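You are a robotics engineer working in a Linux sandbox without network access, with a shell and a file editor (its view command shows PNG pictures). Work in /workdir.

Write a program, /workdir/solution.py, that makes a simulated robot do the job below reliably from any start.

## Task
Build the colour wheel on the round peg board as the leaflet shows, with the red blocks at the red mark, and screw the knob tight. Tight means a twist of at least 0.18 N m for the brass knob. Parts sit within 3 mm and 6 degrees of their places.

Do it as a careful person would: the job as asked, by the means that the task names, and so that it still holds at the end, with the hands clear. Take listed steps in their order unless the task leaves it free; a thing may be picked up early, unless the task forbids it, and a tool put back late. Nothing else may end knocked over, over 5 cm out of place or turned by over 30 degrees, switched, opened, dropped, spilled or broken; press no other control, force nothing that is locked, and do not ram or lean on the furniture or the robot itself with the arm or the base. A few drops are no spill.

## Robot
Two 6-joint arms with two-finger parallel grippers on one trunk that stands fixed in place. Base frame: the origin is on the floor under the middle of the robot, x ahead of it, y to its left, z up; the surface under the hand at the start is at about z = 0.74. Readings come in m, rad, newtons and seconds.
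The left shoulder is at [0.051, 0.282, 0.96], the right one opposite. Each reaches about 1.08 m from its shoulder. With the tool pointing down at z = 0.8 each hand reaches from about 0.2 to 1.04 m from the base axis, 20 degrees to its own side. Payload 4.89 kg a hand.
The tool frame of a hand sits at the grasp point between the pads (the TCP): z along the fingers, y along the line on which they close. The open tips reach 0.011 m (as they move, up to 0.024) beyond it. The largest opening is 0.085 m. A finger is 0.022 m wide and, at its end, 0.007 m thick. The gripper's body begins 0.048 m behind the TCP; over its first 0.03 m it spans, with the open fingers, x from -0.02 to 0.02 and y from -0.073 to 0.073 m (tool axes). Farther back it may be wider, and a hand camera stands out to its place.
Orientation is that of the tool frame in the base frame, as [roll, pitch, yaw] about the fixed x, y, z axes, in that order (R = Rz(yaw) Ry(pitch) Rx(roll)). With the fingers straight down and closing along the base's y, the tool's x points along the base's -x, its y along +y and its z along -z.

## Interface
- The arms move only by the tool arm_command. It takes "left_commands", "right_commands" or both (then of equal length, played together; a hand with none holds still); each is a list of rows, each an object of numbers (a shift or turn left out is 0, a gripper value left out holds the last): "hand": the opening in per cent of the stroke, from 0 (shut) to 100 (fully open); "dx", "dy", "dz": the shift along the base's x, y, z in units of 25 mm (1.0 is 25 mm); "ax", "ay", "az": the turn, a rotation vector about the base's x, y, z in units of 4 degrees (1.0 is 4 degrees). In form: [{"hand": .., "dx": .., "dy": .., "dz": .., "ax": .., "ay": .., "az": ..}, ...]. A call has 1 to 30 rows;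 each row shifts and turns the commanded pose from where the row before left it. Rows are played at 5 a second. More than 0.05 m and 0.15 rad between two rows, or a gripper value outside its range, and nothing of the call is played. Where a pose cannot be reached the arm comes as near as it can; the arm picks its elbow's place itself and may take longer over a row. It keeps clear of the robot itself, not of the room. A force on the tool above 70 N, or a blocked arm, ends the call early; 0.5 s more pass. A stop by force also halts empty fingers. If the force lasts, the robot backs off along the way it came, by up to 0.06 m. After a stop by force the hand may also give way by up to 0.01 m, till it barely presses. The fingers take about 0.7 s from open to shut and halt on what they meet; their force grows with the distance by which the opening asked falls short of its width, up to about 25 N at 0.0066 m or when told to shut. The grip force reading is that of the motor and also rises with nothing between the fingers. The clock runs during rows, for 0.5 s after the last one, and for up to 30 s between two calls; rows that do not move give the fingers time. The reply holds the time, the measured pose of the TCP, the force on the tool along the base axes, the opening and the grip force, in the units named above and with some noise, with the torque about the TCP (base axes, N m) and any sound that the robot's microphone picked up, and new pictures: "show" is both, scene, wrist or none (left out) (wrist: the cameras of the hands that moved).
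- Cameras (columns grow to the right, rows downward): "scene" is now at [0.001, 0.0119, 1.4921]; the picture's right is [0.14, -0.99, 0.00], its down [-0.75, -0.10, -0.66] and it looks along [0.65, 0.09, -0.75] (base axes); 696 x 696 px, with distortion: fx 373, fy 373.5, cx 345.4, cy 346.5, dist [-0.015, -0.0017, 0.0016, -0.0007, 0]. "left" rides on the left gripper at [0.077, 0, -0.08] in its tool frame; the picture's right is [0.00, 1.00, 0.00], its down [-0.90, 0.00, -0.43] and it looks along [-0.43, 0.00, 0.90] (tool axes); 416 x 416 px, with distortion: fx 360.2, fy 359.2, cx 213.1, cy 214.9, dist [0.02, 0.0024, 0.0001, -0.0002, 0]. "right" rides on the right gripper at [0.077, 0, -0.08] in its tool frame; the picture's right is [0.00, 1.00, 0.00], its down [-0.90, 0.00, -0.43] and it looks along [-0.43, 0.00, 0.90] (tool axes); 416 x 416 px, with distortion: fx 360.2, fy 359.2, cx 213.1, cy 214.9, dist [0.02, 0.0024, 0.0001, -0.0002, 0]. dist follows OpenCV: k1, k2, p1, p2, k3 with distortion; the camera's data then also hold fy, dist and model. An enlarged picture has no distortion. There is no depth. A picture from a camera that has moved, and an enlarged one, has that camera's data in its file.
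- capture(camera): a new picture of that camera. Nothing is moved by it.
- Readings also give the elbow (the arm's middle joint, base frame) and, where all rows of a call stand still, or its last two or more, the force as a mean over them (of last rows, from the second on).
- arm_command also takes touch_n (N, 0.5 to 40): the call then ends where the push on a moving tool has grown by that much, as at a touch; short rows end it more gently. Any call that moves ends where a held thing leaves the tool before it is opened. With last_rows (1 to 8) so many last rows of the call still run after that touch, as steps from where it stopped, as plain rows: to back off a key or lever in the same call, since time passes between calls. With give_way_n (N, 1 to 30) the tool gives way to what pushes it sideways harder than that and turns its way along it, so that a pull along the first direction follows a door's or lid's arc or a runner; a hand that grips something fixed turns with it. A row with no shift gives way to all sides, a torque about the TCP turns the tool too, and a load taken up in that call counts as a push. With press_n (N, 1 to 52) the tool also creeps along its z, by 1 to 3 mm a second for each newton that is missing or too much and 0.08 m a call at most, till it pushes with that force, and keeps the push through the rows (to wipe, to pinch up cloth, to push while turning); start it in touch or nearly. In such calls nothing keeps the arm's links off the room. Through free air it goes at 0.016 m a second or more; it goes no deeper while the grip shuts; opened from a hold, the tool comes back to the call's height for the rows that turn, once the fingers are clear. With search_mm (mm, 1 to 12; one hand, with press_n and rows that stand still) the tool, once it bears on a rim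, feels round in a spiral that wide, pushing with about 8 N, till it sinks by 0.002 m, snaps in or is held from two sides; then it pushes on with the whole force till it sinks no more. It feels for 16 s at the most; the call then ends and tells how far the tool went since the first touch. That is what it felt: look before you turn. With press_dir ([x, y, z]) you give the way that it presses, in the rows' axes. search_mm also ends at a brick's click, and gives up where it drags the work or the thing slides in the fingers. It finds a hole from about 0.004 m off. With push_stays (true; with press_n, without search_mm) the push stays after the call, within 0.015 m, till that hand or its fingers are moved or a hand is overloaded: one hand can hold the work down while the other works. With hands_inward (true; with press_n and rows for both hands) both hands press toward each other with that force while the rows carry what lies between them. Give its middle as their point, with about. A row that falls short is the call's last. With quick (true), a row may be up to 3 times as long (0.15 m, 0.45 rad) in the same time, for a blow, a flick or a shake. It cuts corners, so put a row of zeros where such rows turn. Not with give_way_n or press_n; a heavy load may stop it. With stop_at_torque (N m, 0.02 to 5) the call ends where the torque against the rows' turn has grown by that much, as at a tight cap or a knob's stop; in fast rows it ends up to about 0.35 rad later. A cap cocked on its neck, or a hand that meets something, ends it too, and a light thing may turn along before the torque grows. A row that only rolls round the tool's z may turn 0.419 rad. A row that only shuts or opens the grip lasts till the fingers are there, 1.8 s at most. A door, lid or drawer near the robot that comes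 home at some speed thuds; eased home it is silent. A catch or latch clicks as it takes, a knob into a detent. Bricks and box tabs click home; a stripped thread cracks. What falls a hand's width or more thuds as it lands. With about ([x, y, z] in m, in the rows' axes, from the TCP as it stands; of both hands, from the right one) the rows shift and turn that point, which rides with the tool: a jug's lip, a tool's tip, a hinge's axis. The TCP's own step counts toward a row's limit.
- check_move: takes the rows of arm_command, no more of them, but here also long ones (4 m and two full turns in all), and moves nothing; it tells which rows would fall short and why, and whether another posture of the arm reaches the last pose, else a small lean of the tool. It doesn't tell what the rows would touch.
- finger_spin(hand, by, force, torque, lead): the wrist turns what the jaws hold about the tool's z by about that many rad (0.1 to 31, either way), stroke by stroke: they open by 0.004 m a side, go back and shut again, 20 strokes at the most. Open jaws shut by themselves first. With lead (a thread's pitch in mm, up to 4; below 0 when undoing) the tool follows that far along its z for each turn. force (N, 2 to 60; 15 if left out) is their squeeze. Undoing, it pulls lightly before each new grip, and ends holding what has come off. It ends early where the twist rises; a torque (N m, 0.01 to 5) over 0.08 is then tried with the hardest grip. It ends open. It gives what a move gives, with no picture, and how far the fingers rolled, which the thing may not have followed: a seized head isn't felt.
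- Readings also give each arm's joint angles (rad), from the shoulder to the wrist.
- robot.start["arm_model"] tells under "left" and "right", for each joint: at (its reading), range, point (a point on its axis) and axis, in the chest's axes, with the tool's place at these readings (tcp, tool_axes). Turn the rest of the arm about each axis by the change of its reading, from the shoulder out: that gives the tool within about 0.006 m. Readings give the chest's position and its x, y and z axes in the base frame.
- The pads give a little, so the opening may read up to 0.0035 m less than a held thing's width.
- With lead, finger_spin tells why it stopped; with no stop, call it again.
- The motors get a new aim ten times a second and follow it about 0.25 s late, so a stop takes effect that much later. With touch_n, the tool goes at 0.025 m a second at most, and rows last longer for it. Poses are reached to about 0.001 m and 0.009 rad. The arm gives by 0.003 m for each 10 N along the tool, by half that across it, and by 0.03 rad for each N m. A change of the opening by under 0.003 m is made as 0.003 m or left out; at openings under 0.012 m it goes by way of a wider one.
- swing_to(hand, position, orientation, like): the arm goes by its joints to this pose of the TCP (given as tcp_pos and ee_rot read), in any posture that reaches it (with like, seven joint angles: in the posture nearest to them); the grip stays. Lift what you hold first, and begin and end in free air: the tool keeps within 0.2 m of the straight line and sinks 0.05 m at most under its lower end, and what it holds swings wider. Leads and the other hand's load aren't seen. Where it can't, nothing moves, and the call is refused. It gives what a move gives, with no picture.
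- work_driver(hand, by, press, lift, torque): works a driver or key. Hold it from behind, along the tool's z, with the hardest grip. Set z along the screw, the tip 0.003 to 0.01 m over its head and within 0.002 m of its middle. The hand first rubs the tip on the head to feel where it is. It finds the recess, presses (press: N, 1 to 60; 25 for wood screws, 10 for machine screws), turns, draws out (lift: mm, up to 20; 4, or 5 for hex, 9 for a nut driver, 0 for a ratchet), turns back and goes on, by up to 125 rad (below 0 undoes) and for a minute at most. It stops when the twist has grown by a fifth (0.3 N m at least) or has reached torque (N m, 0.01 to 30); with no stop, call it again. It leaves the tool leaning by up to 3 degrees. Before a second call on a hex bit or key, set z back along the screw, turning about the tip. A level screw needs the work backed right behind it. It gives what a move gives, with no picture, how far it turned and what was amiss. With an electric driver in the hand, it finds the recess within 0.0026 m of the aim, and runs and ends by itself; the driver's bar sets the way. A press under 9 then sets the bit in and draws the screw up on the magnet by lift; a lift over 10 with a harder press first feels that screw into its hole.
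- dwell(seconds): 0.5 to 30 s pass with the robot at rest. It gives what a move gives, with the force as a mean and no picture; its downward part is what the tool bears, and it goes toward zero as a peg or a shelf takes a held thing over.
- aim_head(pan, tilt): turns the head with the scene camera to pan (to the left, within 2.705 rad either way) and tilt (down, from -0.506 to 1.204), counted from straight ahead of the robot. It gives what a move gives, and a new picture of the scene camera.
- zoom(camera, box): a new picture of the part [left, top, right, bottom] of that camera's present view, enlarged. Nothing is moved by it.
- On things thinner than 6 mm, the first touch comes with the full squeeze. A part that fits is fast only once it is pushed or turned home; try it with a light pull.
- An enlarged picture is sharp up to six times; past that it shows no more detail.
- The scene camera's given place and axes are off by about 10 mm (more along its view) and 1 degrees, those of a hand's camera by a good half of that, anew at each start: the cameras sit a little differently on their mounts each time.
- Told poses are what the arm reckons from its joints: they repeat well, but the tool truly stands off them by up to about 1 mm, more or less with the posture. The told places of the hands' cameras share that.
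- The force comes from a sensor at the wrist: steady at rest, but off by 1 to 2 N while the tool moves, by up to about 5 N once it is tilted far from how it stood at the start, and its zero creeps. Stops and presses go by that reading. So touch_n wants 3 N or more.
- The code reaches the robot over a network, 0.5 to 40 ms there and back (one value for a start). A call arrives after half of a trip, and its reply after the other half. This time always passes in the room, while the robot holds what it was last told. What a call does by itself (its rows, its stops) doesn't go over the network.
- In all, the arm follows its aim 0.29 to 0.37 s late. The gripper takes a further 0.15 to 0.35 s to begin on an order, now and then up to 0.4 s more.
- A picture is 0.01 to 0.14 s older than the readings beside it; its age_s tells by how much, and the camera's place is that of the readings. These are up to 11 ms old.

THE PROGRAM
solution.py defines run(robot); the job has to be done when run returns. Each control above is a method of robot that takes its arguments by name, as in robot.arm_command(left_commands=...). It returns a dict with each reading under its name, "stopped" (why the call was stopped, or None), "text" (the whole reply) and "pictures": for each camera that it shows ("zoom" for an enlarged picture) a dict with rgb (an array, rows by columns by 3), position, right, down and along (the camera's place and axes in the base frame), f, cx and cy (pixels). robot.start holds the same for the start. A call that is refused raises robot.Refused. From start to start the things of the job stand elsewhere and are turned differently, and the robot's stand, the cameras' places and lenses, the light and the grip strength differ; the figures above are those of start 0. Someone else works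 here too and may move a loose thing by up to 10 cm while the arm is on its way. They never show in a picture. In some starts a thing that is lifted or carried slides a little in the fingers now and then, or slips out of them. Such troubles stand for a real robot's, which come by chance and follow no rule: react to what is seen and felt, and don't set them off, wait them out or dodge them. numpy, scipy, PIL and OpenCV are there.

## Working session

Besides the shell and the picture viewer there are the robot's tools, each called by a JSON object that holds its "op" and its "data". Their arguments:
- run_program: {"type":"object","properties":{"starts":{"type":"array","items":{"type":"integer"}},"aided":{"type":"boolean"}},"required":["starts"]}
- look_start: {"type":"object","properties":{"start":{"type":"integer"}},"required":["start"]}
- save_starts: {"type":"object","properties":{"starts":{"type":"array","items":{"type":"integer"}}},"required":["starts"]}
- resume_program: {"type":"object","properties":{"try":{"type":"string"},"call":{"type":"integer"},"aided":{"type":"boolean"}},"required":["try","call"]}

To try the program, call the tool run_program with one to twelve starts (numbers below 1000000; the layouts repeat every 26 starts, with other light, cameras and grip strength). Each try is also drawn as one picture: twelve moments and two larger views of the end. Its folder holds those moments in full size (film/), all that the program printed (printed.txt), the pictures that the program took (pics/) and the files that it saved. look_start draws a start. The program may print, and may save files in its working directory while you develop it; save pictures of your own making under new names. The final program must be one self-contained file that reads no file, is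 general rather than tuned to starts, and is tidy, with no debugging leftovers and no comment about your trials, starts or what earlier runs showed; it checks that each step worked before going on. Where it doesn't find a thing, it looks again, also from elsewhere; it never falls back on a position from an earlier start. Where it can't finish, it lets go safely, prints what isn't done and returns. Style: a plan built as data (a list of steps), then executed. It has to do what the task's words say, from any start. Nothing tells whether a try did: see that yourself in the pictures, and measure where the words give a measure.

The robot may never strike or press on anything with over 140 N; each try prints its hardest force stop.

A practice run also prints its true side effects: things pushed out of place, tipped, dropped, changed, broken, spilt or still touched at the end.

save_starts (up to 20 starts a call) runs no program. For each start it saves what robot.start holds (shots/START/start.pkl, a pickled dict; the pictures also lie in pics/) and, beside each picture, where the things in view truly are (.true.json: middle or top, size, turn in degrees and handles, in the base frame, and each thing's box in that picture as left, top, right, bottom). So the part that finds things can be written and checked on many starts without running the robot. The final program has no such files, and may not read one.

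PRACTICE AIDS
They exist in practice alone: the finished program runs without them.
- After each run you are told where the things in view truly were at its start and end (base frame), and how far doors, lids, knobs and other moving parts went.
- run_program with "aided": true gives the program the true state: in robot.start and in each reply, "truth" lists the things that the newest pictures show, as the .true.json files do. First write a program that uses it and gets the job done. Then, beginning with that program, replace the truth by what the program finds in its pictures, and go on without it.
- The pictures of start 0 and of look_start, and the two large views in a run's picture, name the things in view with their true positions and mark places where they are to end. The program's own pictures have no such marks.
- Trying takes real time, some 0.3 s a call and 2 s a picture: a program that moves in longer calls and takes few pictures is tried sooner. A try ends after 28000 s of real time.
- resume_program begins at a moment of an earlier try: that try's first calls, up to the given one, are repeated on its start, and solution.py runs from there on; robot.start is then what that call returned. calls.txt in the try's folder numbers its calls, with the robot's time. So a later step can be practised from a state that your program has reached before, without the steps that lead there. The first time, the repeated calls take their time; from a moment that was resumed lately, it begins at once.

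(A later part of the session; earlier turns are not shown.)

```bash
cd /workdir/dev; cat p8_build.py
```

```text
# ---------------------------------------------------------------- the steps

TRIES = 12
LOOK_UP = 25 * MM
# Distance and slant of the pictures in each round of a search over the table.
SEARCH_VIEWS = ((0.33, 0.2), (0.26, 0.5), (0.2, 0.1))
# Roll, distance and slant of the pictures from which a hand camera's true place is found.
CALIBRATION_VIEWS = ((0, 0.32, 0.2), (-1.1, 0.24, 0.3), (-2.2, 0.28, 0.1), (-0.4, 0.24, 0.8),
                     (0, 0.21, 0.1), (1.1, 0.24, 0.4), (2.2, 0.28, 0.1))
THREAD_PITCH = 1.25
TIGHT = 0.18
NOWHERE = np.zeros((0, 3))


class Unfinished(Exception):
    """The job cannot go on."""


class Builder:
    def __init__(self, robot):
        self.robot = robot
        self.world = World()
        readings = dict(robot.start)
        self.hands = [Hand(side, robot, readings) for side in ("left", "right")]
        self.origin = None

    # ------------------------------------------------------------ getting about

    def travel(self, hand, goal, gap=None):
        for other in self.hands:
            if other is not hand and other.is_out:
                other.glide(*route(self.world, other, other.home, other.gap))
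        hand.glide(*route(self.world, hand, goal, gap or 0), gap=gap)

    def stand_clear(self):
        for hand in self.hands:
            if hand.is_out:
                hand.glide(*([hand.home] if self.world.board is None else route(self.world, hand, hand.home, hand.gap)))

    def look_at(self, hand, point, distance, roll=None, slant=0.0, bearing=None):
        """A picture of the point from the hand's camera, or None if it cannot get there."""
        tool = viewpoint(self.world, hand, point, distance, roll, slant, bearing)
        if tool is None:
            return None
        self.travel(hand, tool, None if hand.part else STROKE)
        return hand.look()

    def look_around(self, point):
        """Slanted pictures of the point from three sides."""
        hand = self.nearer_hand(point)
        ahead = np.arctan2(*(point - hand.shoulder)[1::-1])
        views = [self.look_at(hand, point, 0.22, slant=0.6, bearing=ahead + side) for side in (-2.0, 0, 2.0)]
        return [view for view in views if view]

    def nearer_hand(self, point):
        return min(self.hands, key=lambda hand: norm(point - hand.shoulder) - 0.08 * hand.is_out)

    def head_view(self, point, span=None):
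        """A picture from the head of the table about the point, enlarged to the span if one is given."""
        x, y, z = point - self.robot.start["pictures"]["scene"]["position"]
        reply = self.robot.aim_head(pan=float(np.arctan2(y, x)), tilt=float(np.arctan2(-z, np.hypot(x, y))))
        view = View(reply["pictures"]["scene"], np.eye(4))
        if span:
            half = min(view.focal[0] * span / 2 / norm((x, y, z)), 0.48 * len(view.rgb))
            box = [round(float(v)) for v in (*(view.centre - half), *(view.centre + half))]
            view = View(self.robot.zoom(camera="scene", box=box)["pictures"]["zoom"], np.eye(4))
        table = level_grid(point - (0.15, 0.4, 0), point + (0.15, 0.4, 0), point[2], 0.01)
        view.white = white_of([view], table.reshape(-1, 3))
        return view

    # ------------------------------------------------------------ finding things

    def locate_board(self):
        """Finds the board roughly with the head."""
        world = self.world
        self.stand_clear()
        for x, y in ((0.85, 0), (0.85, 0.35), (0.85, -0.35), (0.65, 0)):
            view = self.head_view(np.array([x, y, world.level]), span=1.3)
            board = find_board([view], world.level + BOARD_HEIGHT, world.seated())
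            if board is not None:
                world.board = board
                return
        raise Mishap("the board is not to be seen")

    def chart_table(self):
        """Charts what stands about, after lining the head's camera up with all that is known."""
        world = self.world
        self.stand_clear()
        view = self.head_view(world.board[:3, 3] - BOARD_HEIGHT * UP, span=1.3)
        seen = find_board([view], world.board[2, 3], world.seated())
        camera = view.told if seen is None else shifted(view.told, (world.board - seen)[:3, 3])
        edges = np.concatenate([moved_edges(world.board, RIM_AND_MARK)]
                               + [moved_edges(part.frame, part.kind.solid.edges[::2]) for part in world.loose()])
        fit_edges([(view, edges, ())], lambda values: [(camera @ nudge(values), np.eye(4))],
                  [0.01, 0.01, 0.02] + [DEG] * 3, (22, 16, 10, 6, 3, 2))
        world.chart(view)

    def calibrate(self, side):
        """Finds the true place of a hand's camera, and of the board, from pictures of the board."""
        world = self.world
        hand = next(hand for hand in self.hands if hand.side == side)
        views = [self.look_at(hand, world.board[:3, 3], distance, roll, slant)
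                 for roll, distance, slant in CALIBRATION_VIEWS]
        found = world.calibrate([view for view in views if view], level_known=self.origin is not None)
        if found is None:
            self.locate_board()
            raise Mishap(f"the {side} camera's pictures of the board do not agree")
        hand.mount, hand.white = found
        if self.origin is None:
            self.origin, world.level = world.board, world.board[2, 3] - BOARD_HEIGHT

    def sweep(self, near, distance, slant):
        """Pictures of the table, one after another and outward from a point."""
        world = self.world
        y = world.board[1, 3]
        grid = level_grid((0.67, y - 0.57), (1.06, y + 0.58), world.level, 0.19).reshape(-1, 3)
        points = [point for point in (near, *grid) if norm((world.top - point)[:, :2], axis=1).min() < 0.07]
        for point in sorted(points, key=lambda point: norm((point - near) * (0.6, 1, 0))):
            view = self.look_at(self.nearer_hand(point), point, distance, slant=slant)
            if view:
                world.observe(view)
                yield view

    def survey(self):
        """Looks over the table until all parts have been seen."""
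        world = self.world
        for distance, slant in SEARCH_VIEWS:
            for view in self.sweep(np.array([0.6, 1.0, world.level]), distance, slant):
                for part in world.lost():
                    world.discover(view, part)
                if not world.lost():
                    return self.chart_table()
            self.chart_table()

    def seek(self, part):
        """Looks for a part that has been moved or has fallen, and finds how it lies."""
        world = self.world
        near = (*(world.board[:2, 3] if part.last_seen is None else part.last_seen[:2]), world.level)
        for distance, slant in SEARCH_VIEWS:
            ruled_out = []
            for view in self.sweep(np.array(near), distance, slant):
                spot = world.glimpse(view, part, ruled_out)
                if spot is None:
                    continue
                ruled_out.append(spot)
                views = self.look_around(spot)
                if views:
                    world.identify([view, *views], part, spot)
                for close in views:
                    world.observe(close, but=part)
                if part not in world.lost():
                    return
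        raise Unfinished(f"the {part.name} is not to be found")

    def take_stock(self):
        """Makes sure that the hands are empty and that the place of every part is known."""
        self.empty_hands()
        while self.world.lost():
            self.seek(self.world.lost()[0])
        if self.world.uncharted:
            self.chart_table()

    def refind_board(self, hand):
        """Finds the board from high above after it has left its place."""
        world = self.world
        for slant in (0.2, 0.6):
            view = self.look_at(hand, world.board[:3, 3], 0.38, slant=slant)
            if view and hand.part:
                view.screens.append((hand.part.kind.solid, hand.tool @ hand.hold))
            guess = view and find_board([view], world.board[2, 3], world.seated())
            if guess is not None:
                world.board = guess
                if world.track_board(view, reaches=(12, 8, 4, 2, 1.5)):
                    return
        raise Mishap("the board is not where it was")

    # ------------------------------------------------------------ taking and leaving

    def take(self, part, move):
        hand, grip, world = move.hand, move.grip, self.world
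        planned, lift = world.place_of(part), lift_of(world, part)
        self.travel(hand, hand.within_reach(backed(planned @ grip.tool, LOOK_BACK)), grip.width + OPEN_TO_TAKE)
        view = hand.look()
        fit = confirm([view], part, planned, world.bodies(part), (12, 7, 4, 2, 1.5))
        world.observe(view, but=part)
        if not fit or part.strays(fit.frame, planned) > 6 * MM:
            part.lose(planned)
            raise Mishap(f"the {part.name} is not where it was")
        part.frame, part.seated = fit.frame, False
        tool = part.frame @ grip.tool
        hand.glide(backed(tool, APPROACH))
        stopped = hand.feel(tool, pitch=5 * MM)
        if not stopped:
            hand.set_gap(0)
        if stopped or abs(hand.gap - grip.width) > 4 * MM:
            self.leave(hand, grip.width + OPEN_TO_TAKE)
            part.lose(fit.frame)
            part.failures += 1
            raise Mishap(f"the fingers did not get round the {part.name}")
        hand.part, hand.hold, part.frame = part, inv(hand.tool) @ fit.frame, None
        hand.hold[1, 3] = inv(grip.tool)[1, 3]
        hand.glide(hand.within_reach(raised(hand.aim, lift)))

    def withdraw(self, hand):
        hand.glide(backed(hand.aim, APPROACH), hand.within_reach(backed(hand.aim, LOOK_BACK)))

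    def leave(self, hand, gap):
        hand.part = None
        hand.set_gap(gap)
        self.withdraw(hand)

    def carry(self, hand, target, rise):
        """Brings the held part over the target, and sees how it now sits in the fingers.

        Returns the picture, or None if the part cannot be made out in it.
        """
        self.travel(hand, hand.within_reach(raised(target @ inv(hand.hold), rise + LOOK_UP)))
        view, tool, solid = hand.look(), hand.tool, hand.part.kind.solid
        frame = find_held(view, solid, tool @ hand.hold, tool @ pose((fingertip(hand.gap) - 5 * MM) * UP))
        if frame is None:
            return None
        hand.hold = inv(tool) @ frame
        view.screens.append((solid, frame))
        return view

    def set_down(self, hand, target):
        part, world, hold = hand.part, self.world, hand.hold
        view = self.carry(hand, target, LIFT)
        if part.strays(hand.hold, hold) > 3 * MM:
            raise Mishap(f"the {part.name} has slid in the fingers")
        tool = target @ inv(hand.hold)
        hand.glide(raised(tool, 10 * MM if view else LIFT))
        hand.feel(tool, pitch=2.5 * MM)
        part.frame = target
        if not view or part.failures or tilt_of(target) > DEG or hand.tool[2, 3] > tool[2, 3] + 3 * MM:
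            part.lose(target)
        self.leave(hand, hand.gap + OPEN_TO_LEAVE)
        world.observe(hand.look())

    def over_seat(self, hand):
        """The pose in its seat to which the held part can go."""
        part, margin = hand.part, 2.5 * MM
        seats = spun(raised(self.world.board @ part.seat, margin), part.kind)
        move = Planner(self.world, self.hands, part).from_hand(hand, seats, rise_of(part) - 2 * margin)
        if move is None:
            raise Mishap(f"the {part.name} cannot go to its seat as it is held")
        return raised(move.target, -margin)

    def insert(self, hand, target):
        """Lowers the held part toward its seat, and tells whether it went in."""
        part, rise = hand.part, rise_of(hand.part)
        view = self.carry(hand, target, rise)
        if not view:
            raise Mishap(f"the {part.name} sits askew in the fingers")
        if not self.world.track_board(view, but=part):
            self.refind_board(hand)
            return False
        target = self.over_seat(hand)
        tool = target @ inv(hand.hold)
        aside = np.zeros(3) if part.kind.is_round else 2 * MM * target[:3, 0]
        neck = raised(tool, rise - 3 * MM if part.kind.is_round else part.kind.floor + 1.5 * MM)
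        hand.glide(shifted(raised(tool, rise), aside))
        hand.feel(shifted(neck, aside), neck, tool, force=10, pitch=3.5 * MM)
        home = tool[2, 3] + 3 * MM
        if hand.tool[2, 3] > home:
            hand.search()
        if hand.tool[2, 3] > home:
            hand.glide(raised(hand.aim, rise + tool[2, 3] - hand.aim[2, 3]))
            return False
        return True

    def put_in(self, hand, target):
        part = hand.part
        for _ in range(3):
            if self.insert(hand, target):
                break
            target = self.over_seat(hand)
        else:
            part.failures += 1
            raise Mishap(f"the {part.name} does not go in")
        part.seated = True
        self.leave(hand, part.kind.width + OPEN_TO_LEAVE)
        self.check_seat(hand, part)

    def is_seated(self, hand, part):
        """Whether the part is seen in its seat: from where the hand is, or else from all around."""
        world, view = self.world, hand.look()
        if not world.track_board(view, but=part):
            self.refind_board(hand)
        elif world.in_seat([view], part):
            return True
        return world.in_seat(self.look_around(part.middle(world.board @ part.seat)), part)

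    def check_seat(self, hand, part):
        if not self.is_seated(hand, part):
            part.lose(self.world.board @ part.seat)
            raise Mishap(f"the {part.name} is not in its seat")

    def screw_tight(self, name):
        """Spins the knob down its thread, and then turns it until it takes the twist that is asked for."""
        world, knob = self.world, self.world.named(name)
        self.fit(name)
        move = Planner(world, self.hands, knob).to_seat(world.board @ knob.seat)
        if move is None:
            raise Unfinished(f"no hand can get at the {name}")
        hand = move.hand
        self.travel(hand, hand.within_reach(backed(move.target @ move.grip.tool, LOOK_BACK)), KNOB.width + OPEN_TO_TAKE)
        self.check_seat(hand, knob)
        tool = self.world.board @ knob.seat @ move.grip.tool
        hand.glide(backed(tool, APPROACH))
        is_tight = not hand.feel(tool) and self.spin_down(hand, tool[2, 3] - THREAD_LENGTH - 4 * MM)
        self.withdraw(hand)
        if not is_tight:
            raise Mishap(f"the {name} did not get tight")
        knob.seat = raised(knob.seat, -THREAD_LENGTH)
        if not self.is_seated(hand, knob):
            raise Unfinished(f"the {name} is tight, but not down on the discs")

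    def spin_down(self, hand, deepest):
        """Spins the knob, no deeper than given, and tells whether it got tight."""
        for _ in range(6):
            angle = min(2 * np.pi * (hand.tool[2, 3] - deepest) / (THREAD_PITCH * MM), 31)
            if angle < 1:
                break
            reply = hand.call("finger_spin", hand=hand.side, by=angle, force=12, torque=0.07, lead=THREAD_PITCH)
            hand.aim = hand.tool
            if reply["stopped"] and self.tighten(hand) >= 1.1 * TIGHT:
                return True
        return False

    def tighten(self, hand):
        """Turns the knob slowly with the hardest grip, and tells the greatest twist that it took."""
        hand.glide(hand.aim @ flat(0, 0, 0, -1.5 - hand.roll(hand.aim)))
        rest = hand.twist
        hand.set_gap(0)
        most = 0.0
        for _ in range(30):
            hand.follow([hand.aim @ flat(0, 0, 0, 3 * DEG)])
            most = max(most, hand.twist - rest)
            if most > 1.4 * TIGHT:
                break
        hand.set_gap(KNOB.width + OPEN_TO_TAKE)
        return most

    def draw_board(self):
        """Draws the board by its post to where the arms reach all of its empty seats."""
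        world = self.world
        for _ in range(6):
            self.take_stock()
            shift, in_the_way = board_shift(world, self.hands, self.origin)
            if shift is None:
                raise Unfinished("the board is out of reach")
            if not shift.any():
                return
            if in_the_way:
                self.put_aside(in_the_way[0], apply(shifted(world.board, shift), BOARD.skin))
            else:
                self.pull_post(shift)

    def pull_post(self, shift):
        world = self.world
        move = to_post(world, self.hands, shift)
        if move is None:
            raise Unfinished("no hand can get at the post")
        hand, grip = move.hand, move.grip
        self.travel(hand, hand.within_reach(backed(world.board @ grip.tool, LOOK_BACK)), grip.width + 2 * OPEN_TO_TAKE)
        if not world.track_board(hand.look()):
            return self.refind_board(hand)
        tool = world.board @ grip.tool
        hand.glide(backed(tool, APPROACH))
        if not hand.feel(tool, pitch=5 * MM):
            hand.set_gap(0)
            hand.feel(shifted(tool, shift), force=25, pitch=4 * MM)
            world.board = shifted(world.board, (hand.tool - tool)[:3, 3] * (1, 1, 0))
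        self.leave(hand, grip.width + 2 * OPEN_TO_TAKE)
        if not world.track_board(hand.look(), reaches=(10, 6, 3, 2, 1.5)):
            self.refind_board(hand)

    def put_aside(self, part, keep_out=NOWHERE):
        """Takes a part to a better spot; where no hand can get at it, a neighbour goes first."""
        crowd = [part, *self.world.neighbours(part)[:6]]
        for other, bold in [(other, False) for other in crowd] + [(part, True)]:
            planner = Planner(self.world, self.hands, other, bold)
            move = planner.to_handy_spot(keep_out) or planner.to_open_spot(keep_out)
            if move:
                self.take(other, move)
                return self.set_down(move.hand, move.target)
            keep_out = np.vstack([keep_out, part.frame[:3, 3] + ring(0.08, 0)])
        raise Unfinished(f"no hand can get at the {part.name}")

    def empty_hands(self):
        """Sets down what the hands still hold, and marks as lost what has slipped out of them."""
        for hand in self.hands:
            part = hand.part
            if part and hand.gap < 5 * MM:
                part.lose(hand.tool @ hand.hold)
                hand.part = None
            elif part:
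                move = Planner(self.world, self.hands, part).to_open_spot(NOWHERE, holder=hand)
                if move is None:
                    raise Unfinished(f"there is no room to set down the {part.name}")
                self.set_down(hand, move.target)

    def fit(self, name):
        """Brings a part to its seat, by way of the table where it has to be turned or handed over.

        Parts that lie astray on the board go first, and then any earlier part that had to make way for them.
        """
        world = self.world
        due = world.parts[:world.parts.index(world.named(name)) + 1]
        for _ in range(2 * TRIES):
            self.draw_board()
            part = next((part for part in due if not part.seated), None)
            if part is None:
                return
            strays = [other for other in world.loose() if other is not part and world.on_board(other)]
            move = None if strays else Planner(world, self.hands, part).to_seat(part.frame)
            if move:
                self.take(part, move)
                self.put_in(move.hand, move.target)
            else:
                self.put_aside(strays[0] if strays else part)
        raise Unfinished(f"the {name} cannot be brought to its seat")

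    def give_up(self):
        """Lets go of everything, as gently as it can, and takes the hands away."""
        with suppress(Mishap, Unfinished):
            self.empty_hands()
        for hand in self.hands:
            with suppress(Mishap):
                if hand.part:
                    hand.feel(pose((*hand.aim[:2, 3], self.world.level), hand.aim[:3, :3]), force=5)
                self.leave(hand, max(hand.gap + OPEN_TO_LEAVE, 20 * MM))
        with suppress(Mishap):
            self.stand_clear()


PLAN = [
    ("find the board", Builder.locate_board),
    ("chart the table", Builder.chart_table),
    ("calibrate the left camera", Builder.calibrate, "left"),
    ("chart the table anew", Builder.chart_table),
    ("calibrate the right camera", Builder.calibrate, "right"),
    ("find the parts", Builder.survey),
    *((f"fit the {part.name}", Builder.fit, part.name) for part in kit()),
    ("screw the knob tight", Builder.screw_tight, "brass knob"),
    ("stand clear", Builder.stand_clear),
]


def perform(builder, title, step, *arguments):
    """Does one step of the plan, and begins it again after a mishap."""
    for _ in range(TRIES):
        try:
            return step(builder, *arguments)
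        except Mishap as mishap:
            print(f"{title}: {mishap}")
    raise Unfinished("it went wrong too often")


def run(robot):
    builder = Builder(robot)
    for index, row in enumerate(PLAN):
        try:
            perform(builder, *row)
        except Exception as reason:
            builder.give_up()
            print(f"Stopped: {reason}. Not done: " + "; ".join(title for title, *_ in PLAN[index:]))
            return
    print("The wheel is built and the knob is tight.")
```

```bash
cd /workdir/dev; cat devlog.py; echo -----; cat g2.py; echo -----; cat g3.py; echo ----; cat sm.py; echo ----; cat rp.py; echo ---; cat sub.py; echo ---; cat b12.py; echo ---; cat mkres.py; ls ../runs | tail -30
```

```text
# ======== development only ========
import pickle, time, traceback, copy
np.set_printoptions(precision=2, suppress=True, linewidth=200)
_L = dict(states={}, views=[], n=0, b=None, f=None)
def _log(*a):
    b = _L['b']
    _L['f'].write('[%d %.0fs] ' % (_L['n'], b.hands[0].readings['t']) + ' '.join(str(x) for x in a) + '\n'); _L['f'].flush()
def _snap(b):
    w = b.world
    return dict(level=w.level, board=w.board, parts=[(p.name, p.frame, p.seated) for p in w.parts], origin=b.origin,
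                hands=[(h.mount, h.white, h.part and h.part.name, None if h.hold is None else h.hold.copy(), h.aim) for h in b.hands])
def _wrap(owner, name, after):
    inner = owner[name] if isinstance(owner, dict) else getattr(owner, name)
    def outer(*a, **k):
        r = inner(*a, **k); after(r, *a, **k); return r
    if isinstance(owner, dict): owner[name] = outer
    else: setattr(owner, name, outer)
    return inner, outer
def _d(a, b):
    m = inv(a) @ b
    return '%s mm %s deg' % (m[:3, 3] * 1e3, rotvec(m) / DEG)
class _Robot:
    def __init__(s, r): s._r = r; s.start = r.start; s.Refused = r.Refused
    def __getattr__(s, name):
        def f(**k):
            r = getattr(s._r, name)(**k); _L['n'] += 1
            if r.get('stopped'): _log('STOP', name, r['stopped'][:110].replace('the force on the tool changed by as much as was asked; the commanded pose now lies o', 'touch'), [r[k[:-9] + '_tcp_pos'] for k in k if k.endswith('_commands')])
            x = [l for l in r['text'].split('\n') if not l.startswith(('left', 'right', 'chest', 'head', 't:', 'stopped in'))]
            if x and name not in ('capture', 'zoom', 'aim_head'): _log('TEXT', str(x)[:250])
            if name in ('aim_head', 'zoom'): _L['views'].append(dict(n=_L['n'], cam='scene', pic=list(r['pictures'].values())[0], snap=_snap(_L['b'])))
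            if name == 'capture': _L['views'].append(dict(n=_L['n'], cam=k['camera'], pic=r['pictures'][k['camera']], snap=_snap(_L['b']), state={a: v for a, v in _L['b'].hands[0].readings.items() if a.startswith(k['camera']) or a == 't'}))
            return r
        return f
def _ln(m, f):
    d = lambda t: '%+.0f/%+.0f' % (np.degrees(np.arcsin(t[2, 0])), np.degrees(np.arcsin(t[2, 1])))
    return '%s %s>%s w %.0f to %s cost %.0f' % (m.hand.side, d(f @ m.grip.tool), d(m.target @ m.grip.tool), m.grip.width * 1e3, m.target[:2, 3], m.cost)
_take = Builder.take
def _take2(s, part, move):
    f = s.world.place_of(part); _log('TAKE', part.name, f[:3, 3] * 1e3, _face(part, f), _ln(move, f), _face(part, move.target)); _L['states'][_L['n']] = pickle.dumps((_snap(s), s.world.clutter, s.world.bare, s.world.top)); _take(s, part, move)
Builder.take = _take2
_hold = Builder.carry
def _hold2(s, hand, *a):
    h = hand.hold.copy(); v = _hold(s, hand, *a); f = fit_pose([View(_L['views'][-1]['pic'], hand.mount, fingers(hand.tool, hand.gap))], hand.part.kind.solid.edges, hand.tool @ hand.hold, [1e-5] * 6, (1.5,))
    _log('  hold', bool(v), _d(h, hand.hold), 'gap', hand.gap, 'sup %.2f' % f.support); return v
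Builder.carry = _hold2
def _face(p, f):
    n = p.kind.faces[(p.kind.faces @ f[2, :3]).argmin()]
    return ('up' if n[2] < -.9 else 'over' if n[2] > .9 else 'side' if p.kind.is_round else 'long' if n[0] > .9 else 'short' if n[0] < -.9 else 'end') + '%+.0f' % np.degrees(np.arccos(min(1, -n @ f[2, :3])))
_wrap(World, 'glimpse', lambda r, s, v, p, o: r is not None and _log('  glimpse', p.name, r * 1e3))
_wrap(World, 'identify', lambda r, s, v, p, o: _log('FOUND' if p not in s.lost() else '  nothing', p.name, len(v), p.seated or p.frame is not None and (p.middle(p.frame) * 1e3, _face(p, p.frame))))
_wrap(Part, 'lose', lambda r, p, f: _log('  lost', p.name))
_wrap(Builder, 'tighten', lambda r, s, h: _log('  twist', r, h.tool[:3, 3] * 1e3))
_wrap(Builder, 'pull_post', lambda r, s, sh: _log('PULLED', sh * 1e3, s.world.board[:3, 3] * 1e3))
_wrap(globals(), 'fit_edges', lambda r, *a, **k: _L.update(fit=r))
_tb = World.track_board
def _tb2(s, view, *a, **k):
    b = s.board; r = _tb(s, view, *a, **k); _log('  board', r, _d(b, s.board), 'sup %.2f n %d' % (_L['fit'].support, _L['fit'].count)); return r
World.track_board = _tb2
_wrap(World, 'in_seat', lambda r, s, v, p: _log('  seat', p.name, r, len(v), 'sup %.2f n %d' % (_L['fit'].support, _L['fit'].count), _L['fit'].values * (1e3, 1e3, 1e3, 57, 57, 57)))
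_wrap(Builder, 'insert', lambda r, s, h, t: _log('  insert', r, '%.1f mm' % (((h.tool @ h.hold)[2, 3] - t[2, 3]) * 1e3), 'F', h.readings[h.side + '_force'], 'aim-tool', _d(h.aim, h.tool)))
_wrap(Builder, 'calibrate', lambda r, s, side: _log('CAL', side, _d(np.eye(4), s.hands[side == 'right'].mount), 'board', s.world.board[:3, 3] * 1e3, '%.2f' % (yaw_of(s.world.board) / DEG), 'sup %.2f' % _L['fit'].support))
def _fol(r, h, tools, *a, **k):
    if not r and norm(h.tool[:3, 3] - tools[-1][:3, 3]) > 1.5 * MM: _log('  astray', h.side, _d(tools[-1], h.tool), 'slack %.0f' % (1e3 * h.slack(tools[-1])))
_wrap(Hand, 'follow', _fol)
_run = run
_gu = Builder.give_up
def _gu2(s):
    _log('GIVEUP', traceback.format_exc()[-700:]); _L['states'][_L['n']] = pickle.dumps((_snap(s), s.world.clutter, s.world.bare, s.world.top)); _gu(s)
Builder.give_up = _gu2
_init = Builder.__init__
def _init2(s, robot):
    _init(s, robot); _L['b'] = s
    if RESUME:
        snap, s.world.clutter, s.world.bare, s.world.top = pickle.loads(RESUME)
        s.world.level, s.world.board, s.origin = snap['level'], snap['board'], snap['origin']
        s.world.parts = [s.world.named(n) for n, _, _ in snap['parts']]
        for p, (_, f, z) in zip(s.world.parts, snap['parts']): p.frame, p.seated = f, z
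        for h, (m, w, n, hold, aim) in zip(s.hands, snap['hands']): h.mount, h.white, h.aim, h.lens = m, w, aim if norm((aim - h.tool)[:3]) < .02 else h.tool, START['lens']
        PLAN[:] = [r for r in PLAN if r[1].__name__ != 'fit' or r[2] in [p.name for p in s.world.parts]][:CUT]
Builder.__init__ = _init2
import builtins
def print(*a): builtins.print(*[str(x)[:230] if 'Traceback' not in str(x) else x for x in a]); _log('PRINT', *a)
def run(robot):
    _L['f'] = open('log.txt', 'w'); t = time.process_time()
    PLAN[:] = [(r[0], getattr(Builder, r[1].__name__), *r[2:]) for r in PLAN]
    if RESUME:
        del PLAN[:6]; robot.start.setdefault('arm_model', START['arm_model']); robot.start['pictures'] = {c: dict(p, rgb=np.zeros((9, 9, 3))) for c, p in START['pictures'].items()}
    try:
        _run(_Robot(robot))
    except Exception:
        print(traceback.format_exc()[-900:])
    print('cpu %.0f s, robot %.0f s, %d calls' % (time.process_time() - t, _L['b'].hands[0].readings['t'], _L['n']))
    for l in _L['views']: l['pic'] = dict(l['pic'], rgb=cv2.imencode('.png', l['pic']['rgb'])[1])
    pickle.dump(_L['states'], open('states.pkl', 'wb'))
    for k in range(0, len(_L['views']), 90): pickle.dump(_L['views'][k:k + 90], open('views%d.pkl' % (k // 90), 'wb'))
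RESUME = None
CUT = None
-----
"""calibration replay and colour statistics: g2.py k n [prefix]"""
from b12 import *
import collections
R=[d.split('/')[-1] for d in sorted(glob.glob('/workdir/runs/'+(sys.argv[3] if len(sys.argv)>3 else '')+'*')) if glob.glob(d+'/views0.pkl') and 'CAL left' in open(d+'/log.txt').read()]
out={}
for run in R[int(sys.argv[1])::int(sys.argv[2])]:
    L=load(run); W={}; txt=''
    for side in ('left','right'):
        Ls=[l for l in L if l['cam']==side][:7]; V=[rebuild(l)[1] for l in Ls]; w=rebuild(Ls[0])[0]
        r=w.calibrate(V,side=='right'); m,wh=L[-1]['snap']['hands'][side=='right'][:2]
        W[side]=r[1] if r else wh
        txt+=' %s white %s (was %s) dmount %.1f'%(side[0],np.round(W[side],2),np.round(wh,2),1e3*norm((r[0]-m)[:3,3])) if r else ' FAIL'
    print(run,txt,flush=True); S=collections.defaultdict(list)
    for l in L[:160]:
        if l['cam']=='scene' or l['snap']['origin'] is None: continue
        w,v,held=rebuild(l); v.white=W[l['cam']]
        if held: continue
        for p in w.loose():
            b=w.bodies(p); mid=p.middle(p.frame)
            if not v.faces(mid) or in_sight(v,p,p.frame,b)<.8: continue
            inner=mid+.7*(apply(p.frame,p.kind.solid.skin[::3])-mid); inner=inner[v.sees(inner,b)]
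            light,t=v.colours(inner); around=v.colours(mid+ring(p.kind.solid.radius+20*MM,0))[0]
            S[p.name].append((np.median(np.angle(t*np.exp(-1j*p.hue)))/DEG,np.median(abs(t)),np.exp(np.percentile(light,65)-np.median(around)),looks_like(v,p,p.frame,b)))
    out[run]=dict(S)
pickle.dump(out,open('/tmp/col%s.pkl'%sys.argv[1],'wb'))
-----
from common import *
out={**pickle.load(open('/tmp/col0.pkl','rb')),**pickle.load(open('/tmp/col1.pkl','rb'))}
for p in kit():
    A=[np.array(S[p.name],float) for S in out.values() if p.name in S]; M=np.array([np.median(a,0) for a in A]); X=np.vstack(A)
    print('%-18s'%p.name,'hue run-medians %+.0f..%+.0f all %+.0f..%+.0f'%(M[:,0].min(),M[:,0].max(),*np.percentile(X[:,0],(2,98))) if not p.kind.is_bored else 'shade %.2f..%.2f all %.2f..%.2f'%(M[:,2].min(),M[:,2].max(),*np.percentile(X[:,2],(2,98))),'| str %.2f..%.2f all %.2f..%.2f'%(M[:,1].min(),M[:,1].max(),*np.percentile(X[:,1],(2,98))),'| like %.2f worst run %.2f'%(X[:,3].mean(),min(a[:,3].mean() for a in A)))
----
"""summary of runs: sm.py prefix"""
import glob,re,sys
for d in sorted(glob.glob(f'/workdir/runs/{sys.argv[1]}*')):
    L=open(d+'/log.txt').read().split('\n'); print('==',d.split('/')[-1],'takes',sum(' TAKE ' in l for l in L),'stops',sum(' STOP arm' in l for l in L))
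    for l in L:
        if re.search(r'PRINT|INJECT|FOUND|nothing|twist \d|PULLED|False|GIVEUP|heard|lost|Error',l) and 'PRINT The wheel' not in l: print('  ',l[:170])
----
from common import *
def load(run):
    L=[l for f in sorted(glob.glob(sorted(glob.glob(f'/workdir/runs/{run}*'))[0]+'/views*.pkl')) for l in pickle.load(open(f,'rb'))]
    for l in L:
        if l['pic']['rgb'].ndim<3: l['pic']['rgb']=cv2.imdecode(l['pic']['rgb'],1)
    return L
def rebuild(l):
    sn=l['snap']; w=World(); w.level,w.board=sn['level'],sn['board']
    w.parts=[w.named(n) for n,_,_ in sn['parts']]
    for p,(_,f,z) in zip(w.parts,sn['parts']): p.frame,p.seated=f,z
    if l['cam']=='scene': return w,View(l['pic'],np.eye(4)),None
    h=l['cam']; s=l['state']; m,white,held,hold,aim=sn['hands'][h=='right']
    tool=pose(s[h+'_tcp_pos'],Rotation.from_euler('xyz',s[h+'_ee_rot']).as_matrix()); gap=s[h+'_finger_gap']
    sc=fingers(tool,gap)
    v=View(l['pic'],m,sc,white); v.tool,v.gap,v.hold=tool,gap,hold
    return w,v,held and w.named(held)
def label(im,t): cv2.putText(im,t,(4,18),0,0.6,(255,255,0),2); return im
if __name__=='__main__':
    L=load(sys.argv[1]); a,b=int(sys.argv[2]),int(sys.argv[3]); ims=[]; sc=float(sys.argv[5]) if len(sys.argv)>5 else 1
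    for i,l in enumerate(L):
        if a<=l['n']<=b and l['cam']!='scene':
            w,v,held=rebuild(l); it=[(s.edges,f) for s,f in w.bodies()]+[(RIM_AND_MARK,w.board)]+([(held.kind.solid.edges,v.tool@v.hold)] if held else [])
            ims.append(label(draw(v,it if len(sys.argv)<7 else [],1),'%d %s'%(l['n'],l['cam'][0])))
    show(ims,int(sys.argv[4]),s=sc)
---
def sub(path, *pairs):
    s=open(path).read()
    for a,b in pairs:
        if isinstance(a,tuple):
            i=s.index(a[0]); j=s.index(a[1],i) if a[1] else len(s); s=s[:i]+b+s[j:]
        else:
            assert s.count(a)==1,(path,a,s.count(a)); s=s.replace(a,b)
    open(path,'w').write(s)
---
from rp import *
class Rb:
    Refused=KeyError
    def __init__(s,i): s.start=pickle.load(open(f'/workdir/shots/{i}/start.pkl','rb'))
def raw_state(run,n=None):
    d=sorted(glob.glob(f'/workdir/runs/{run}*'))[0]
    S=pickle.load(open(d+'/states.pkl','rb')) if os.path.exists(d+'/states.pkl') else {int(f.split('_')[-1][:-4]):open(f,'rb').read() for f in glob.glob(d+'/state_*.pkl')}
    return S[max(S) if n is None else int(n)]
def state(run,n=None):
    sn,cl,bare,top=pickle.loads(raw_state(run,n))
    w=World(); w.level,w.board,w.clutter,w.bare,w.top=sn['level'],sn['board'],cl,bare,top
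    w.parts=[w.named(n) for n,_,_ in sn['parts']]
    for p,(_,f,z) in zip(w.parts,sn['parts']): p.frame,p.seated=f,z
    r=Rb(0); rd=dict(r.start); return w,[Hand(s,r,rd) for s in ('left','right')]
if __name__=='__main__':
    w,hands=state('013_start3'); p=w.named('pale red block'); p.frame=flat(1.012,-.153,w.level,187*DEG); pl=Planner(w,hands,p); h=hands[1]
    for g in grips_of(p.kind,askew=True):
        t=p.frame@g.tool; sp=min(h.spare(raised(t,LIFT)),h.spare(backed(t,APPROACH)))
        if h.slack(t)>-0.03: print('%.0f'%(g.width*1e3),t[:3,2],'slack %.0f spare %.0f roll %.1f'%(h.slack(t)*1e3,sp*1e3,h.roll(t)),'clear %.1f / %.1f'%tuple(1e3*h.clearance([t],g.width+OPEN_TO_TAKE,c,w.level) for c in (pl.cloud,w.clutter)))
---
"""mkres.py RUN N [extra] -> x_res.py"""
from b12 import *
d=f'/workdir/runs/{sys.argv[1]}'; r=Rb(0); h=Hand('left',r,dict(r.start))
S=dict(arm_model=r.start['arm_model'],lens=h.lens,pictures={c:{k:v for k,v in p.items() if k!='rgb'} for c,p in r.start['pictures'].items()})
import zlib,base64
z=lambda b:"zlib.decompress(base64.b64decode(%r))"%base64.b64encode(zlib.compress(b))
open('x_res.py','w').write('\nimport zlib, base64\nRESUME = %s\nSTART = pickle.loads(%s)\n'%(z(raw_state(sys.argv[1],sys.argv[2])),z(pickle.dumps(S)))+''.join(open(f).read() for f in sys.argv[3:]))
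014_start5
014_start6
014_start7
014_start8
015_start3
015_start8
016_start10
016_start9
019_start9
020_start9
021_start10
021_start11
021_start27
021_start30
022_start28
022_start31
022_start32
022_start33
023_start28
024_start28
025_start28
026_start34
026_start35
026_start36
026_start37
027_start36
028_start52
028_start53
028_start55
028_start57
```

```bash
cd /workdir/dev; python3 sm.py 028_start55; python3 sm.py 028_start52; cat x_well.py; cat common.py; ls /tmp/col*
```

```text
== 028_start55 takes 36 stops 7
   [108 153s] PULLED [-28.   7.   0.] [880.1  137.57 760.51]
   [116 164s] INJECT deep red block [798.4 132.8 844.3]
   [118 166s] PRINT fit the deep red block: injected drop
   [118 166s]   lost deep red block
   [126 174s]   seat deep red block False 4 sup 0.16 n 95 [ 0.04 -0.23  0.22  5.55 -0.91  0.03]
   [126 174s] FOUND deep red block 4 (array([804.3 , 146.03, 775.78]), 'up+12')
   [187 269s] PRINT fit the deep teal block: the deep teal block cannot go to its seat as it is held
   [215 308s] INJECT deep blue block [934.2 199.5 844.8]
   [217 310s] PRINT fit the deep blue block: injected drop
   [217 310s]   lost deep blue block
   [225 318s] FOUND deep blue block 4 True
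   [273 387s] INJECT pale red block [840.7  97.1 867.6]
   [275 390s] PRINT fit the pale red block: injected drop
   [275 390s]   lost pale red block
   [284 402s] FOUND pale red block 4 (array([814.51, -27.18, 757.41]), 'end+0')
   [284 402s]   lost pale teal block
   [292 411s] FOUND pale teal block 4 (array([780.76, -78.72, 755.94]), 'up+0')
   [303 434s]   lost pale red block
   [314 446s] FOUND pale red block 4 (array([ 695.3 , -300.9 ,  755.94]), 'up+0')
   [354 530s]   insert False 33.2 mm F [1.4, 1.0, 1.9] aim-tool [0. 0. 0.] mm [-0. -0.  0.] deg
   [360 546s]   insert False 36.5 mm F [1.3, 0.6, 1.0] aim-tool [-0.12 -0.    0.11] mm [-0.02  0.   -0.05] deg
   [366 559s]   insert False 36.9 mm F [1.2, 0.6, 1.4] aim-tool [-0.02 -0.13  0.19] mm [ 0. -0.  0.] deg
   [366 559s] PRINT fit the pale orange block: the pale orange block does not go in
   [370 564s]   lost pale orange block
   [381 575s] FOUND pale orange block 4 (array([676.24, 238.97, 755.94]), 'up+0')
   [404 616s] INJECT pale yellow block [870.8  95.8 870.5]
   [406 619s] PRINT fit the pale yellow block: injected drop
   [406 619s]   lost pale yellow block
   [415 632s] FOUND pale yellow block 4 (array([888.84, 122.67, 779.48]), 'short+17')
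   [425 650s]   lost pale yellow block
   [436 660s] FOUND pale yellow block 4 (array([674.74, 241.5 , 756.44]), 'short+0')
   [472 719s] INJECT pale green block [905.2 102.5 869.4]
   [474 722s] PRINT fit the pale green block: injected drop
   [474 722s]   lost pale green block
   [483 736s]   nothing pale green block 4 False
   [491 744s]   nothing pale green block 4 False
   [503 756s] FOUND pale green block 4 (array([955.54, -88.75, 757.41]), 'end+0')
   [537 808s] TEXT ['heard: thud']
   [537 809s] INJECT pale teal block [926.5 147.8 869.4]
   [539 811s] PRINT fit the pale teal block: injected drop
   [539 811s]   lost pale teal block
   [547 818s] FOUND pale teal block 4 True
   [583 879s] INJECT pale purple block [871.3 187.2 920.6]
   [585 882s] PRINT fit the pale purple block: injected drop
   [585 882s]   lost pale purple block
   [593 892s]   nothing pale purple block 4 False
   [601 900s]   nothing pale purple block 4 False
   [609 909s] FOUND pale purple block 4 (array([1103.8 ,  306.07,  755.94]), 'over+0')
   [620 931s]   lost pale purple block
   [631 942s] FOUND pale purple block 4 (array([740.44, 308.53, 756.44]), 'long+0')
   [641 959s]   lost pale purple block
   [652 969s] FOUND pale purple block 4 (array([735.49, 313.44, 757.41]), 'end+0')
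   [701 1048s] INJECT pale pink block [842.1 168.2 869.9]
   [703 1050s] PRINT fit the pale pink block: injected drop
   [703 1050s]   lost pale pink block
   [711 1058s] FOUND pale pink block 4 (array([829.13, 204.37, 793.22]), 'up+1')
   [733 1097s] INJECT black hub [874.7 136.9 928.9]
   [735 1100s] PRINT fit the black hub: injected drop
   [735 1100s]   lost black hub
   [744 1114s]   nothing black hub 4 False
   [756 1130s]   nothing black hub 4 False
   [767 1148s]   nothing black hub 4 False
   [776 1162s]   nothing black hub 4 False
   [786 1175s]   nothing black hub 4 False
   [794 1185s]   nothing black hub 4 False
   [805 1203s]   nothing black hub 4 False
   [827 1244s]   nothing black hub 4 False
   [838 1263s]   nothing black hub 4 False
   [846 1272s]   nothing black hub 4 False
   [856 1285s]   nothing black hub 4 False
   [864 1295s]   nothing black hub 4 False
   [878 1317s]   nothing black hub 4 False
   [886 1327s]   nothing black hub 4 False
   [920 1392s]   nothing black hub 4 False
   [928 1401s]   nothing black hub 4 False
   [936 1412s]   nothing black hub 4 False
   [944 1424s]   nothing black hub 4 False
   [958 1447s]   nothing black hub 4 False
   [966 1457s]   nothing black hub 4 False
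   [989 1510s] GIVEUP Traceback (most recent call last):
       self.seek(self.world.lost()[0])
   [994 1518s] PRINT Stopped: the black hub is not to be found. Not done: fit the black hub; fit the grey disc; fit the white disc; fit the brass knob; screw the knob tight;
   [994 1518s] PRINT cpu 224 s, robot 1518 s, 994 calls
== 028_start52 takes 59 stops 9
   [117 165s] INJECT deep green block [901.5 150.6 888.8]
   [119 168s] PRINT fit the deep green block: injected drop
   [119 168s]   lost deep green block
   [127 176s] FOUND deep green block 4 (array([787.21, 313.53, 748.34]), 'over+0')
   [137 193s]   lost deep green block
   [148 203s] FOUND deep green block 4 (array([641.82, 272.55, 770.01]), 'end+0')
   [223 326s] INJECT deep pink block [814.  255.5 841.5]
   [225 328s] PRINT fit the deep pink block: injected drop
   [225 328s]   lost deep pink block
   [233 335s] FOUND deep pink block 4 (array([781.81, 315.81, 757.34]), 'long+0')
   [243 352s]   lost deep pink block
   [254 363s] FOUND deep pink block 4 (array([716.75, 386.45, 770.01]), 'end+0')
   [276 397s] PRINT fit the pale red block: the pale red block has slid in the fingers
   [319 470s]   lost pale orange block
   [319 470s] PRINT fit the pale orange block: the fingers did not get round the pale orange block
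   [327 479s] FOUND pale orange block 4 (array([754.58,  30.87, 754.84]), 'up+0')
   [335 496s] INJECT pale orange block [800.  119.5 866.5]
   [337 498s] PRINT fit the pale orange block: injected drop
   [337 498s]   lost pale orange block
   [345 506s]   seat pale orange block False 4 sup 0.35 n 156 [ 0.06 -0.15 -1.38  2.08  4.37 -0.64]
   [345 506s] FOUND pale orange block 4 (array([866.81, 141.99, 781.58]), 'up+25')
   [353 522s] PRINT fit the pale orange block: the pale orange block has slid in the fingers
   [357 526s]   lost pale orange block
   [368 537s] FOUND pale orange block 4 (array([644.87, 270.01, 754.84]), 'up+0')
   [380 576s]   insert False 32.9 mm F [1.8, 0.3, -0.6] aim-tool [-0.  0. -0.] mm [0. 0. 0.] deg
   [386 600s]   insert False 32.9 mm F [1.8, 0.4, -0.9] aim-tool [-0.  0. -0.] mm [0. 0. 0.] deg
   [392 609s]   insert False 37.1 mm F [1.9, 0.8, -0.6] aim-tool [-0.05 -0.12  0.21] mm [-0.02  0.   -0.04] deg
   [392 609s] PRINT fit the pale orange block: the pale orange block does not go in
   [396 614s]   lost pale orange block
   [407 625s] FOUND pale orange block 4 (array([648.16, 266.32, 754.84]), 'up+0')
   [442 680s] INJECT pale green block [881.5 140.7 868.4]
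   [444 683s] PRINT fit the pale green block: injected drop
   [444 683s]   lost pale green block
   [453 697s]   nothing pale green block 4 False
   [461 706s]   nothing pale green block 4 False
   [473 717s] FOUND pale green block 4 (array([958.33, -52.12, 755.34]), 'short+0')
   [509 784s] INJECT pale teal block [892.5 132.4 860.8]
   [511 786s] PRINT fit the pale teal block: injected drop
   [511 786s]   lost pale teal block
   [519 794s] FOUND pale teal block 4 (array([926.86, -21.79, 754.84]), 'over+0')
   [527 808s] PRINT fit the pale teal block: the pale teal block has slid in the fingers
   [531 811s]   lost pale teal block
   [543 827s] FOUND pale teal block 4 (array([629.61, -78.23, 756.32]), 'end+0')
   [580 892s] TEXT ['heard: thud']
   [580 893s] INJECT pale blue block [872.3 215.2 919.6]
   [582 895s] PRINT fit the pale blue block: injected drop
   [582 895s]   lost pale blue block
   [590 902s] FOUND pale blue block 4 (array([835.97, 211.24, 780.84]), 'up+26')
   [611 939s] INJECT pale purple block [842.9 223.  868.2]
   [613 943s] PRINT fit the pale purple block: injected drop
   [613 943s]   lost pale purple block
   [621 952s] FOUND pale purple block 4 (array([851.34, 199.54, 778.89]), 'short+21')
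   [644 1009s]   lost pale orange block
   [655 1019s] FOUND pale orange block 4 (array([720.36,  45.08, 754.84]), 'up+0')
   [702 1118s] PRINT fit the pale purple block: the pale purple block has slid in the fingers
   [706 1122s]   lost pale purple block
   [717 1132s] FOUND pale purple block 4 (array([659.49, 478.7 , 756.32]), 'end+0')
   [743 1168s]   seat pale orange block False 1 sup 0.89 n 67 [-0.01  0.02  2.47 -0.99 -0.12 -0.33]
   [874 1343s] INJECT pale pink block [814.  202.8 868.5]
   [876 1345s] PRINT fit the pale pink block: injected drop
   [876 1345s]   lost pale pink block
   [884 1354s] FOUND pale pink block 4 True
   [893 1373s] INJECT black hub [847.9 173.8 927.1]
   [895 1375s] PRINT fit the black hub: injected drop
   [895 1375s]   lost black hub
   [904 1389s]   nothing black hub 4 False
   [912 1400s]   nothing black hub 4 False
   [920 1410s]   nothing black hub 4 False
   [933 1434s]   nothing black hub 4 False
   [946 1456s]   nothing black hub 4 False
   [959 1479s]   nothing black hub 4 False
   [977 1514s]   nothing black hub 4 False
   [985 1524s]   nothing black hub 4 False
   [993 1537s]   nothing black hub 4 False
   [1004 1555s] FOUND black hub 4 (array([846.07, 153.89, 819.07]), 'side+14')
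   [1026 1602s] INJECT grey disc [848.8 172.9 896.1]
   [1028 1604s] PRINT fit the grey disc: injected drop
   [1028 1604s]   lost grey disc
   [1037 1618s] FOUND grey disc 4 (array([859.19, 119.45, 797.22]), 'up+2')
   [1058 1649s] INJECT white disc [852.7 177.3 896.4]
   [1060 1652s] PRINT fit the white disc: injected drop
   [1060 1652s]   lost white disc
   [1068 1659s] FOUND white disc 4 (array([874.31, 211.38, 808.38]), 'up+44')
   [1102 1702s] INJECT brass knob [852.6 179.1 898.2]
   [1104 1704s] PRINT fit the brass knob: injected drop
   [1104 1704s]   lost brass knob
   [1112 1712s] FOUND brass knob 4 (array([840.26, 138.17, 801.96]), 'up+1')
   [1136 1914s]   twist 0.32 [852.5 178.2 856.9]
   [1139 1920s] PRINT cpu 216 s, robot 1920 s, 1139 calls


_X = dict(left=None)
_glide = Hand.glide
def _glide2(s, *corners, gap=None):
    if _X['left'] is None:
        _X['rng'] = rng = np.random.default_rng(int(s.robot.start['left_tcp_pos'][0] * 1e4) + SEED)
        names = [p.name for p in kit()]
        _X['left'] = [names[i] for i in (*rng.choice(8, 2, replace=False), *rng.choice(8, 6, replace=False) + 8, 16, 17, 18, 19)]
    rng, B = _X['rng'], _L['b'].world.board
    if s.part and s.part.name in _X['left'] and apart(s.aim, corners[-1]) > 0.08 and apart(corners[-1], B) < 0.11:
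        _X['left'].remove(s.part.name)
        tools = [t for a, b in zip([s.aim, *corners], corners) for t in s.line(a, b, 0.035)]
        k = int(rng.choice([i for i, t in enumerate(tools) if apart(t, B) < 0.11]))
        if s.follow(tools[:max(k, 1)], quick=True): raise Mishap('natural stop')
        rest = (tools[max(k, 1):] + [tools[-1]] * 3)[:3]
        s.follow(rest, s.gap + 0.012, quick=True); _log('INJECT', s.part.name, s.tool[:3, 3] * 1e3); s.follow([raised(s.aim, 0.04)], quick=True); s.set_gap(0)
        raise Mishap('injected drop')
    _glide(s, *corners, gap=gap)
Hand.glide = _glide2
def print(*a):
    if 'injected' not in str(a): builtins.print(*[str(x)[:130] for x in a])
    _log('PRINT', *a)
SEED = 0
import pickle, sys, time, glob, os
for f in sorted(glob.glob('/workdir/dev/p[0-9]_*.py')): exec(compile(open(f).read(),f,'exec'))
np.set_printoptions(precision=2, suppress=True, linewidth=170)
def draw(view,items,scale=2):
    im=cv2.resize(view.rgb.astype(np.uint8),None,fx=scale,fy=scale,interpolation=cv2.INTER_CUBIC)
    for edges,frame,*b in items:
        for p in visible_edges(view,edges,frame,*b)[1]:
            cv2.circle(im,tuple(np.round((p+0.5)*scale-0.5).astype(int).tolist()),0,(0,255,0),-1)
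    return im
def show(ims,cols,name='m',s=1):
    ims=list(ims)+[np.zeros_like(ims[0])]*(-len(ims)%cols)
    im=np.vstack([np.hstack(ims[i:i+cols]) for i in range(0,len(ims),cols)])
    cv2.imwrite(f'/workdir/pics/{name}.png',cv2.resize(im[...,::-1],None,fx=s,fy=s,interpolation=cv2.INTER_AREA))
/tmp/col0.pkl
/tmp/col1.pkl
```

```bash
cd /workdir/dev; grep -n "glimpse black\|TAKE black" ../runs/028_start55/log.txt | head -12; python3 rp.py 028_start55 736 770 4 0.9 raw
```

```text
233:[724 1078s] TAKE black hub [ 984.79 -258.83  740.44] up+0 right +35/+0>+35/+0 w 57 to [0.88 0.14] cost 3 up+0
237:[738 1107s]   glimpse black hub [885.68 108.99 808.05]
239:[750 1123s]   glimpse black hub [632.35 140.37 826.77]
241:[760 1137s]   glimpse black hub [ 733.25 -145.96  780.25]
243:[770 1154s]   glimpse black hub [925.19 251.42 807.16]
245:[780 1169s]   glimpse black hub [633.67 281.62 824.13]
247:[788 1178s]   glimpse black hub [624.84 -41.97 800.77]
249:[799 1196s]   glimpse black hub [ 721.97 -176.05  786.55]
252:[821 1235s]   glimpse black hub [ 919.66 -437.74  787.99]
254:[832 1256s]   glimpse black hub [889.14 106.93 810.77]
256:[840 1266s]   glimpse black hub [867.7   93.35 799.8 ]
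258:[850 1279s]   glimpse black hub [627.62 162.89 789.88]
```

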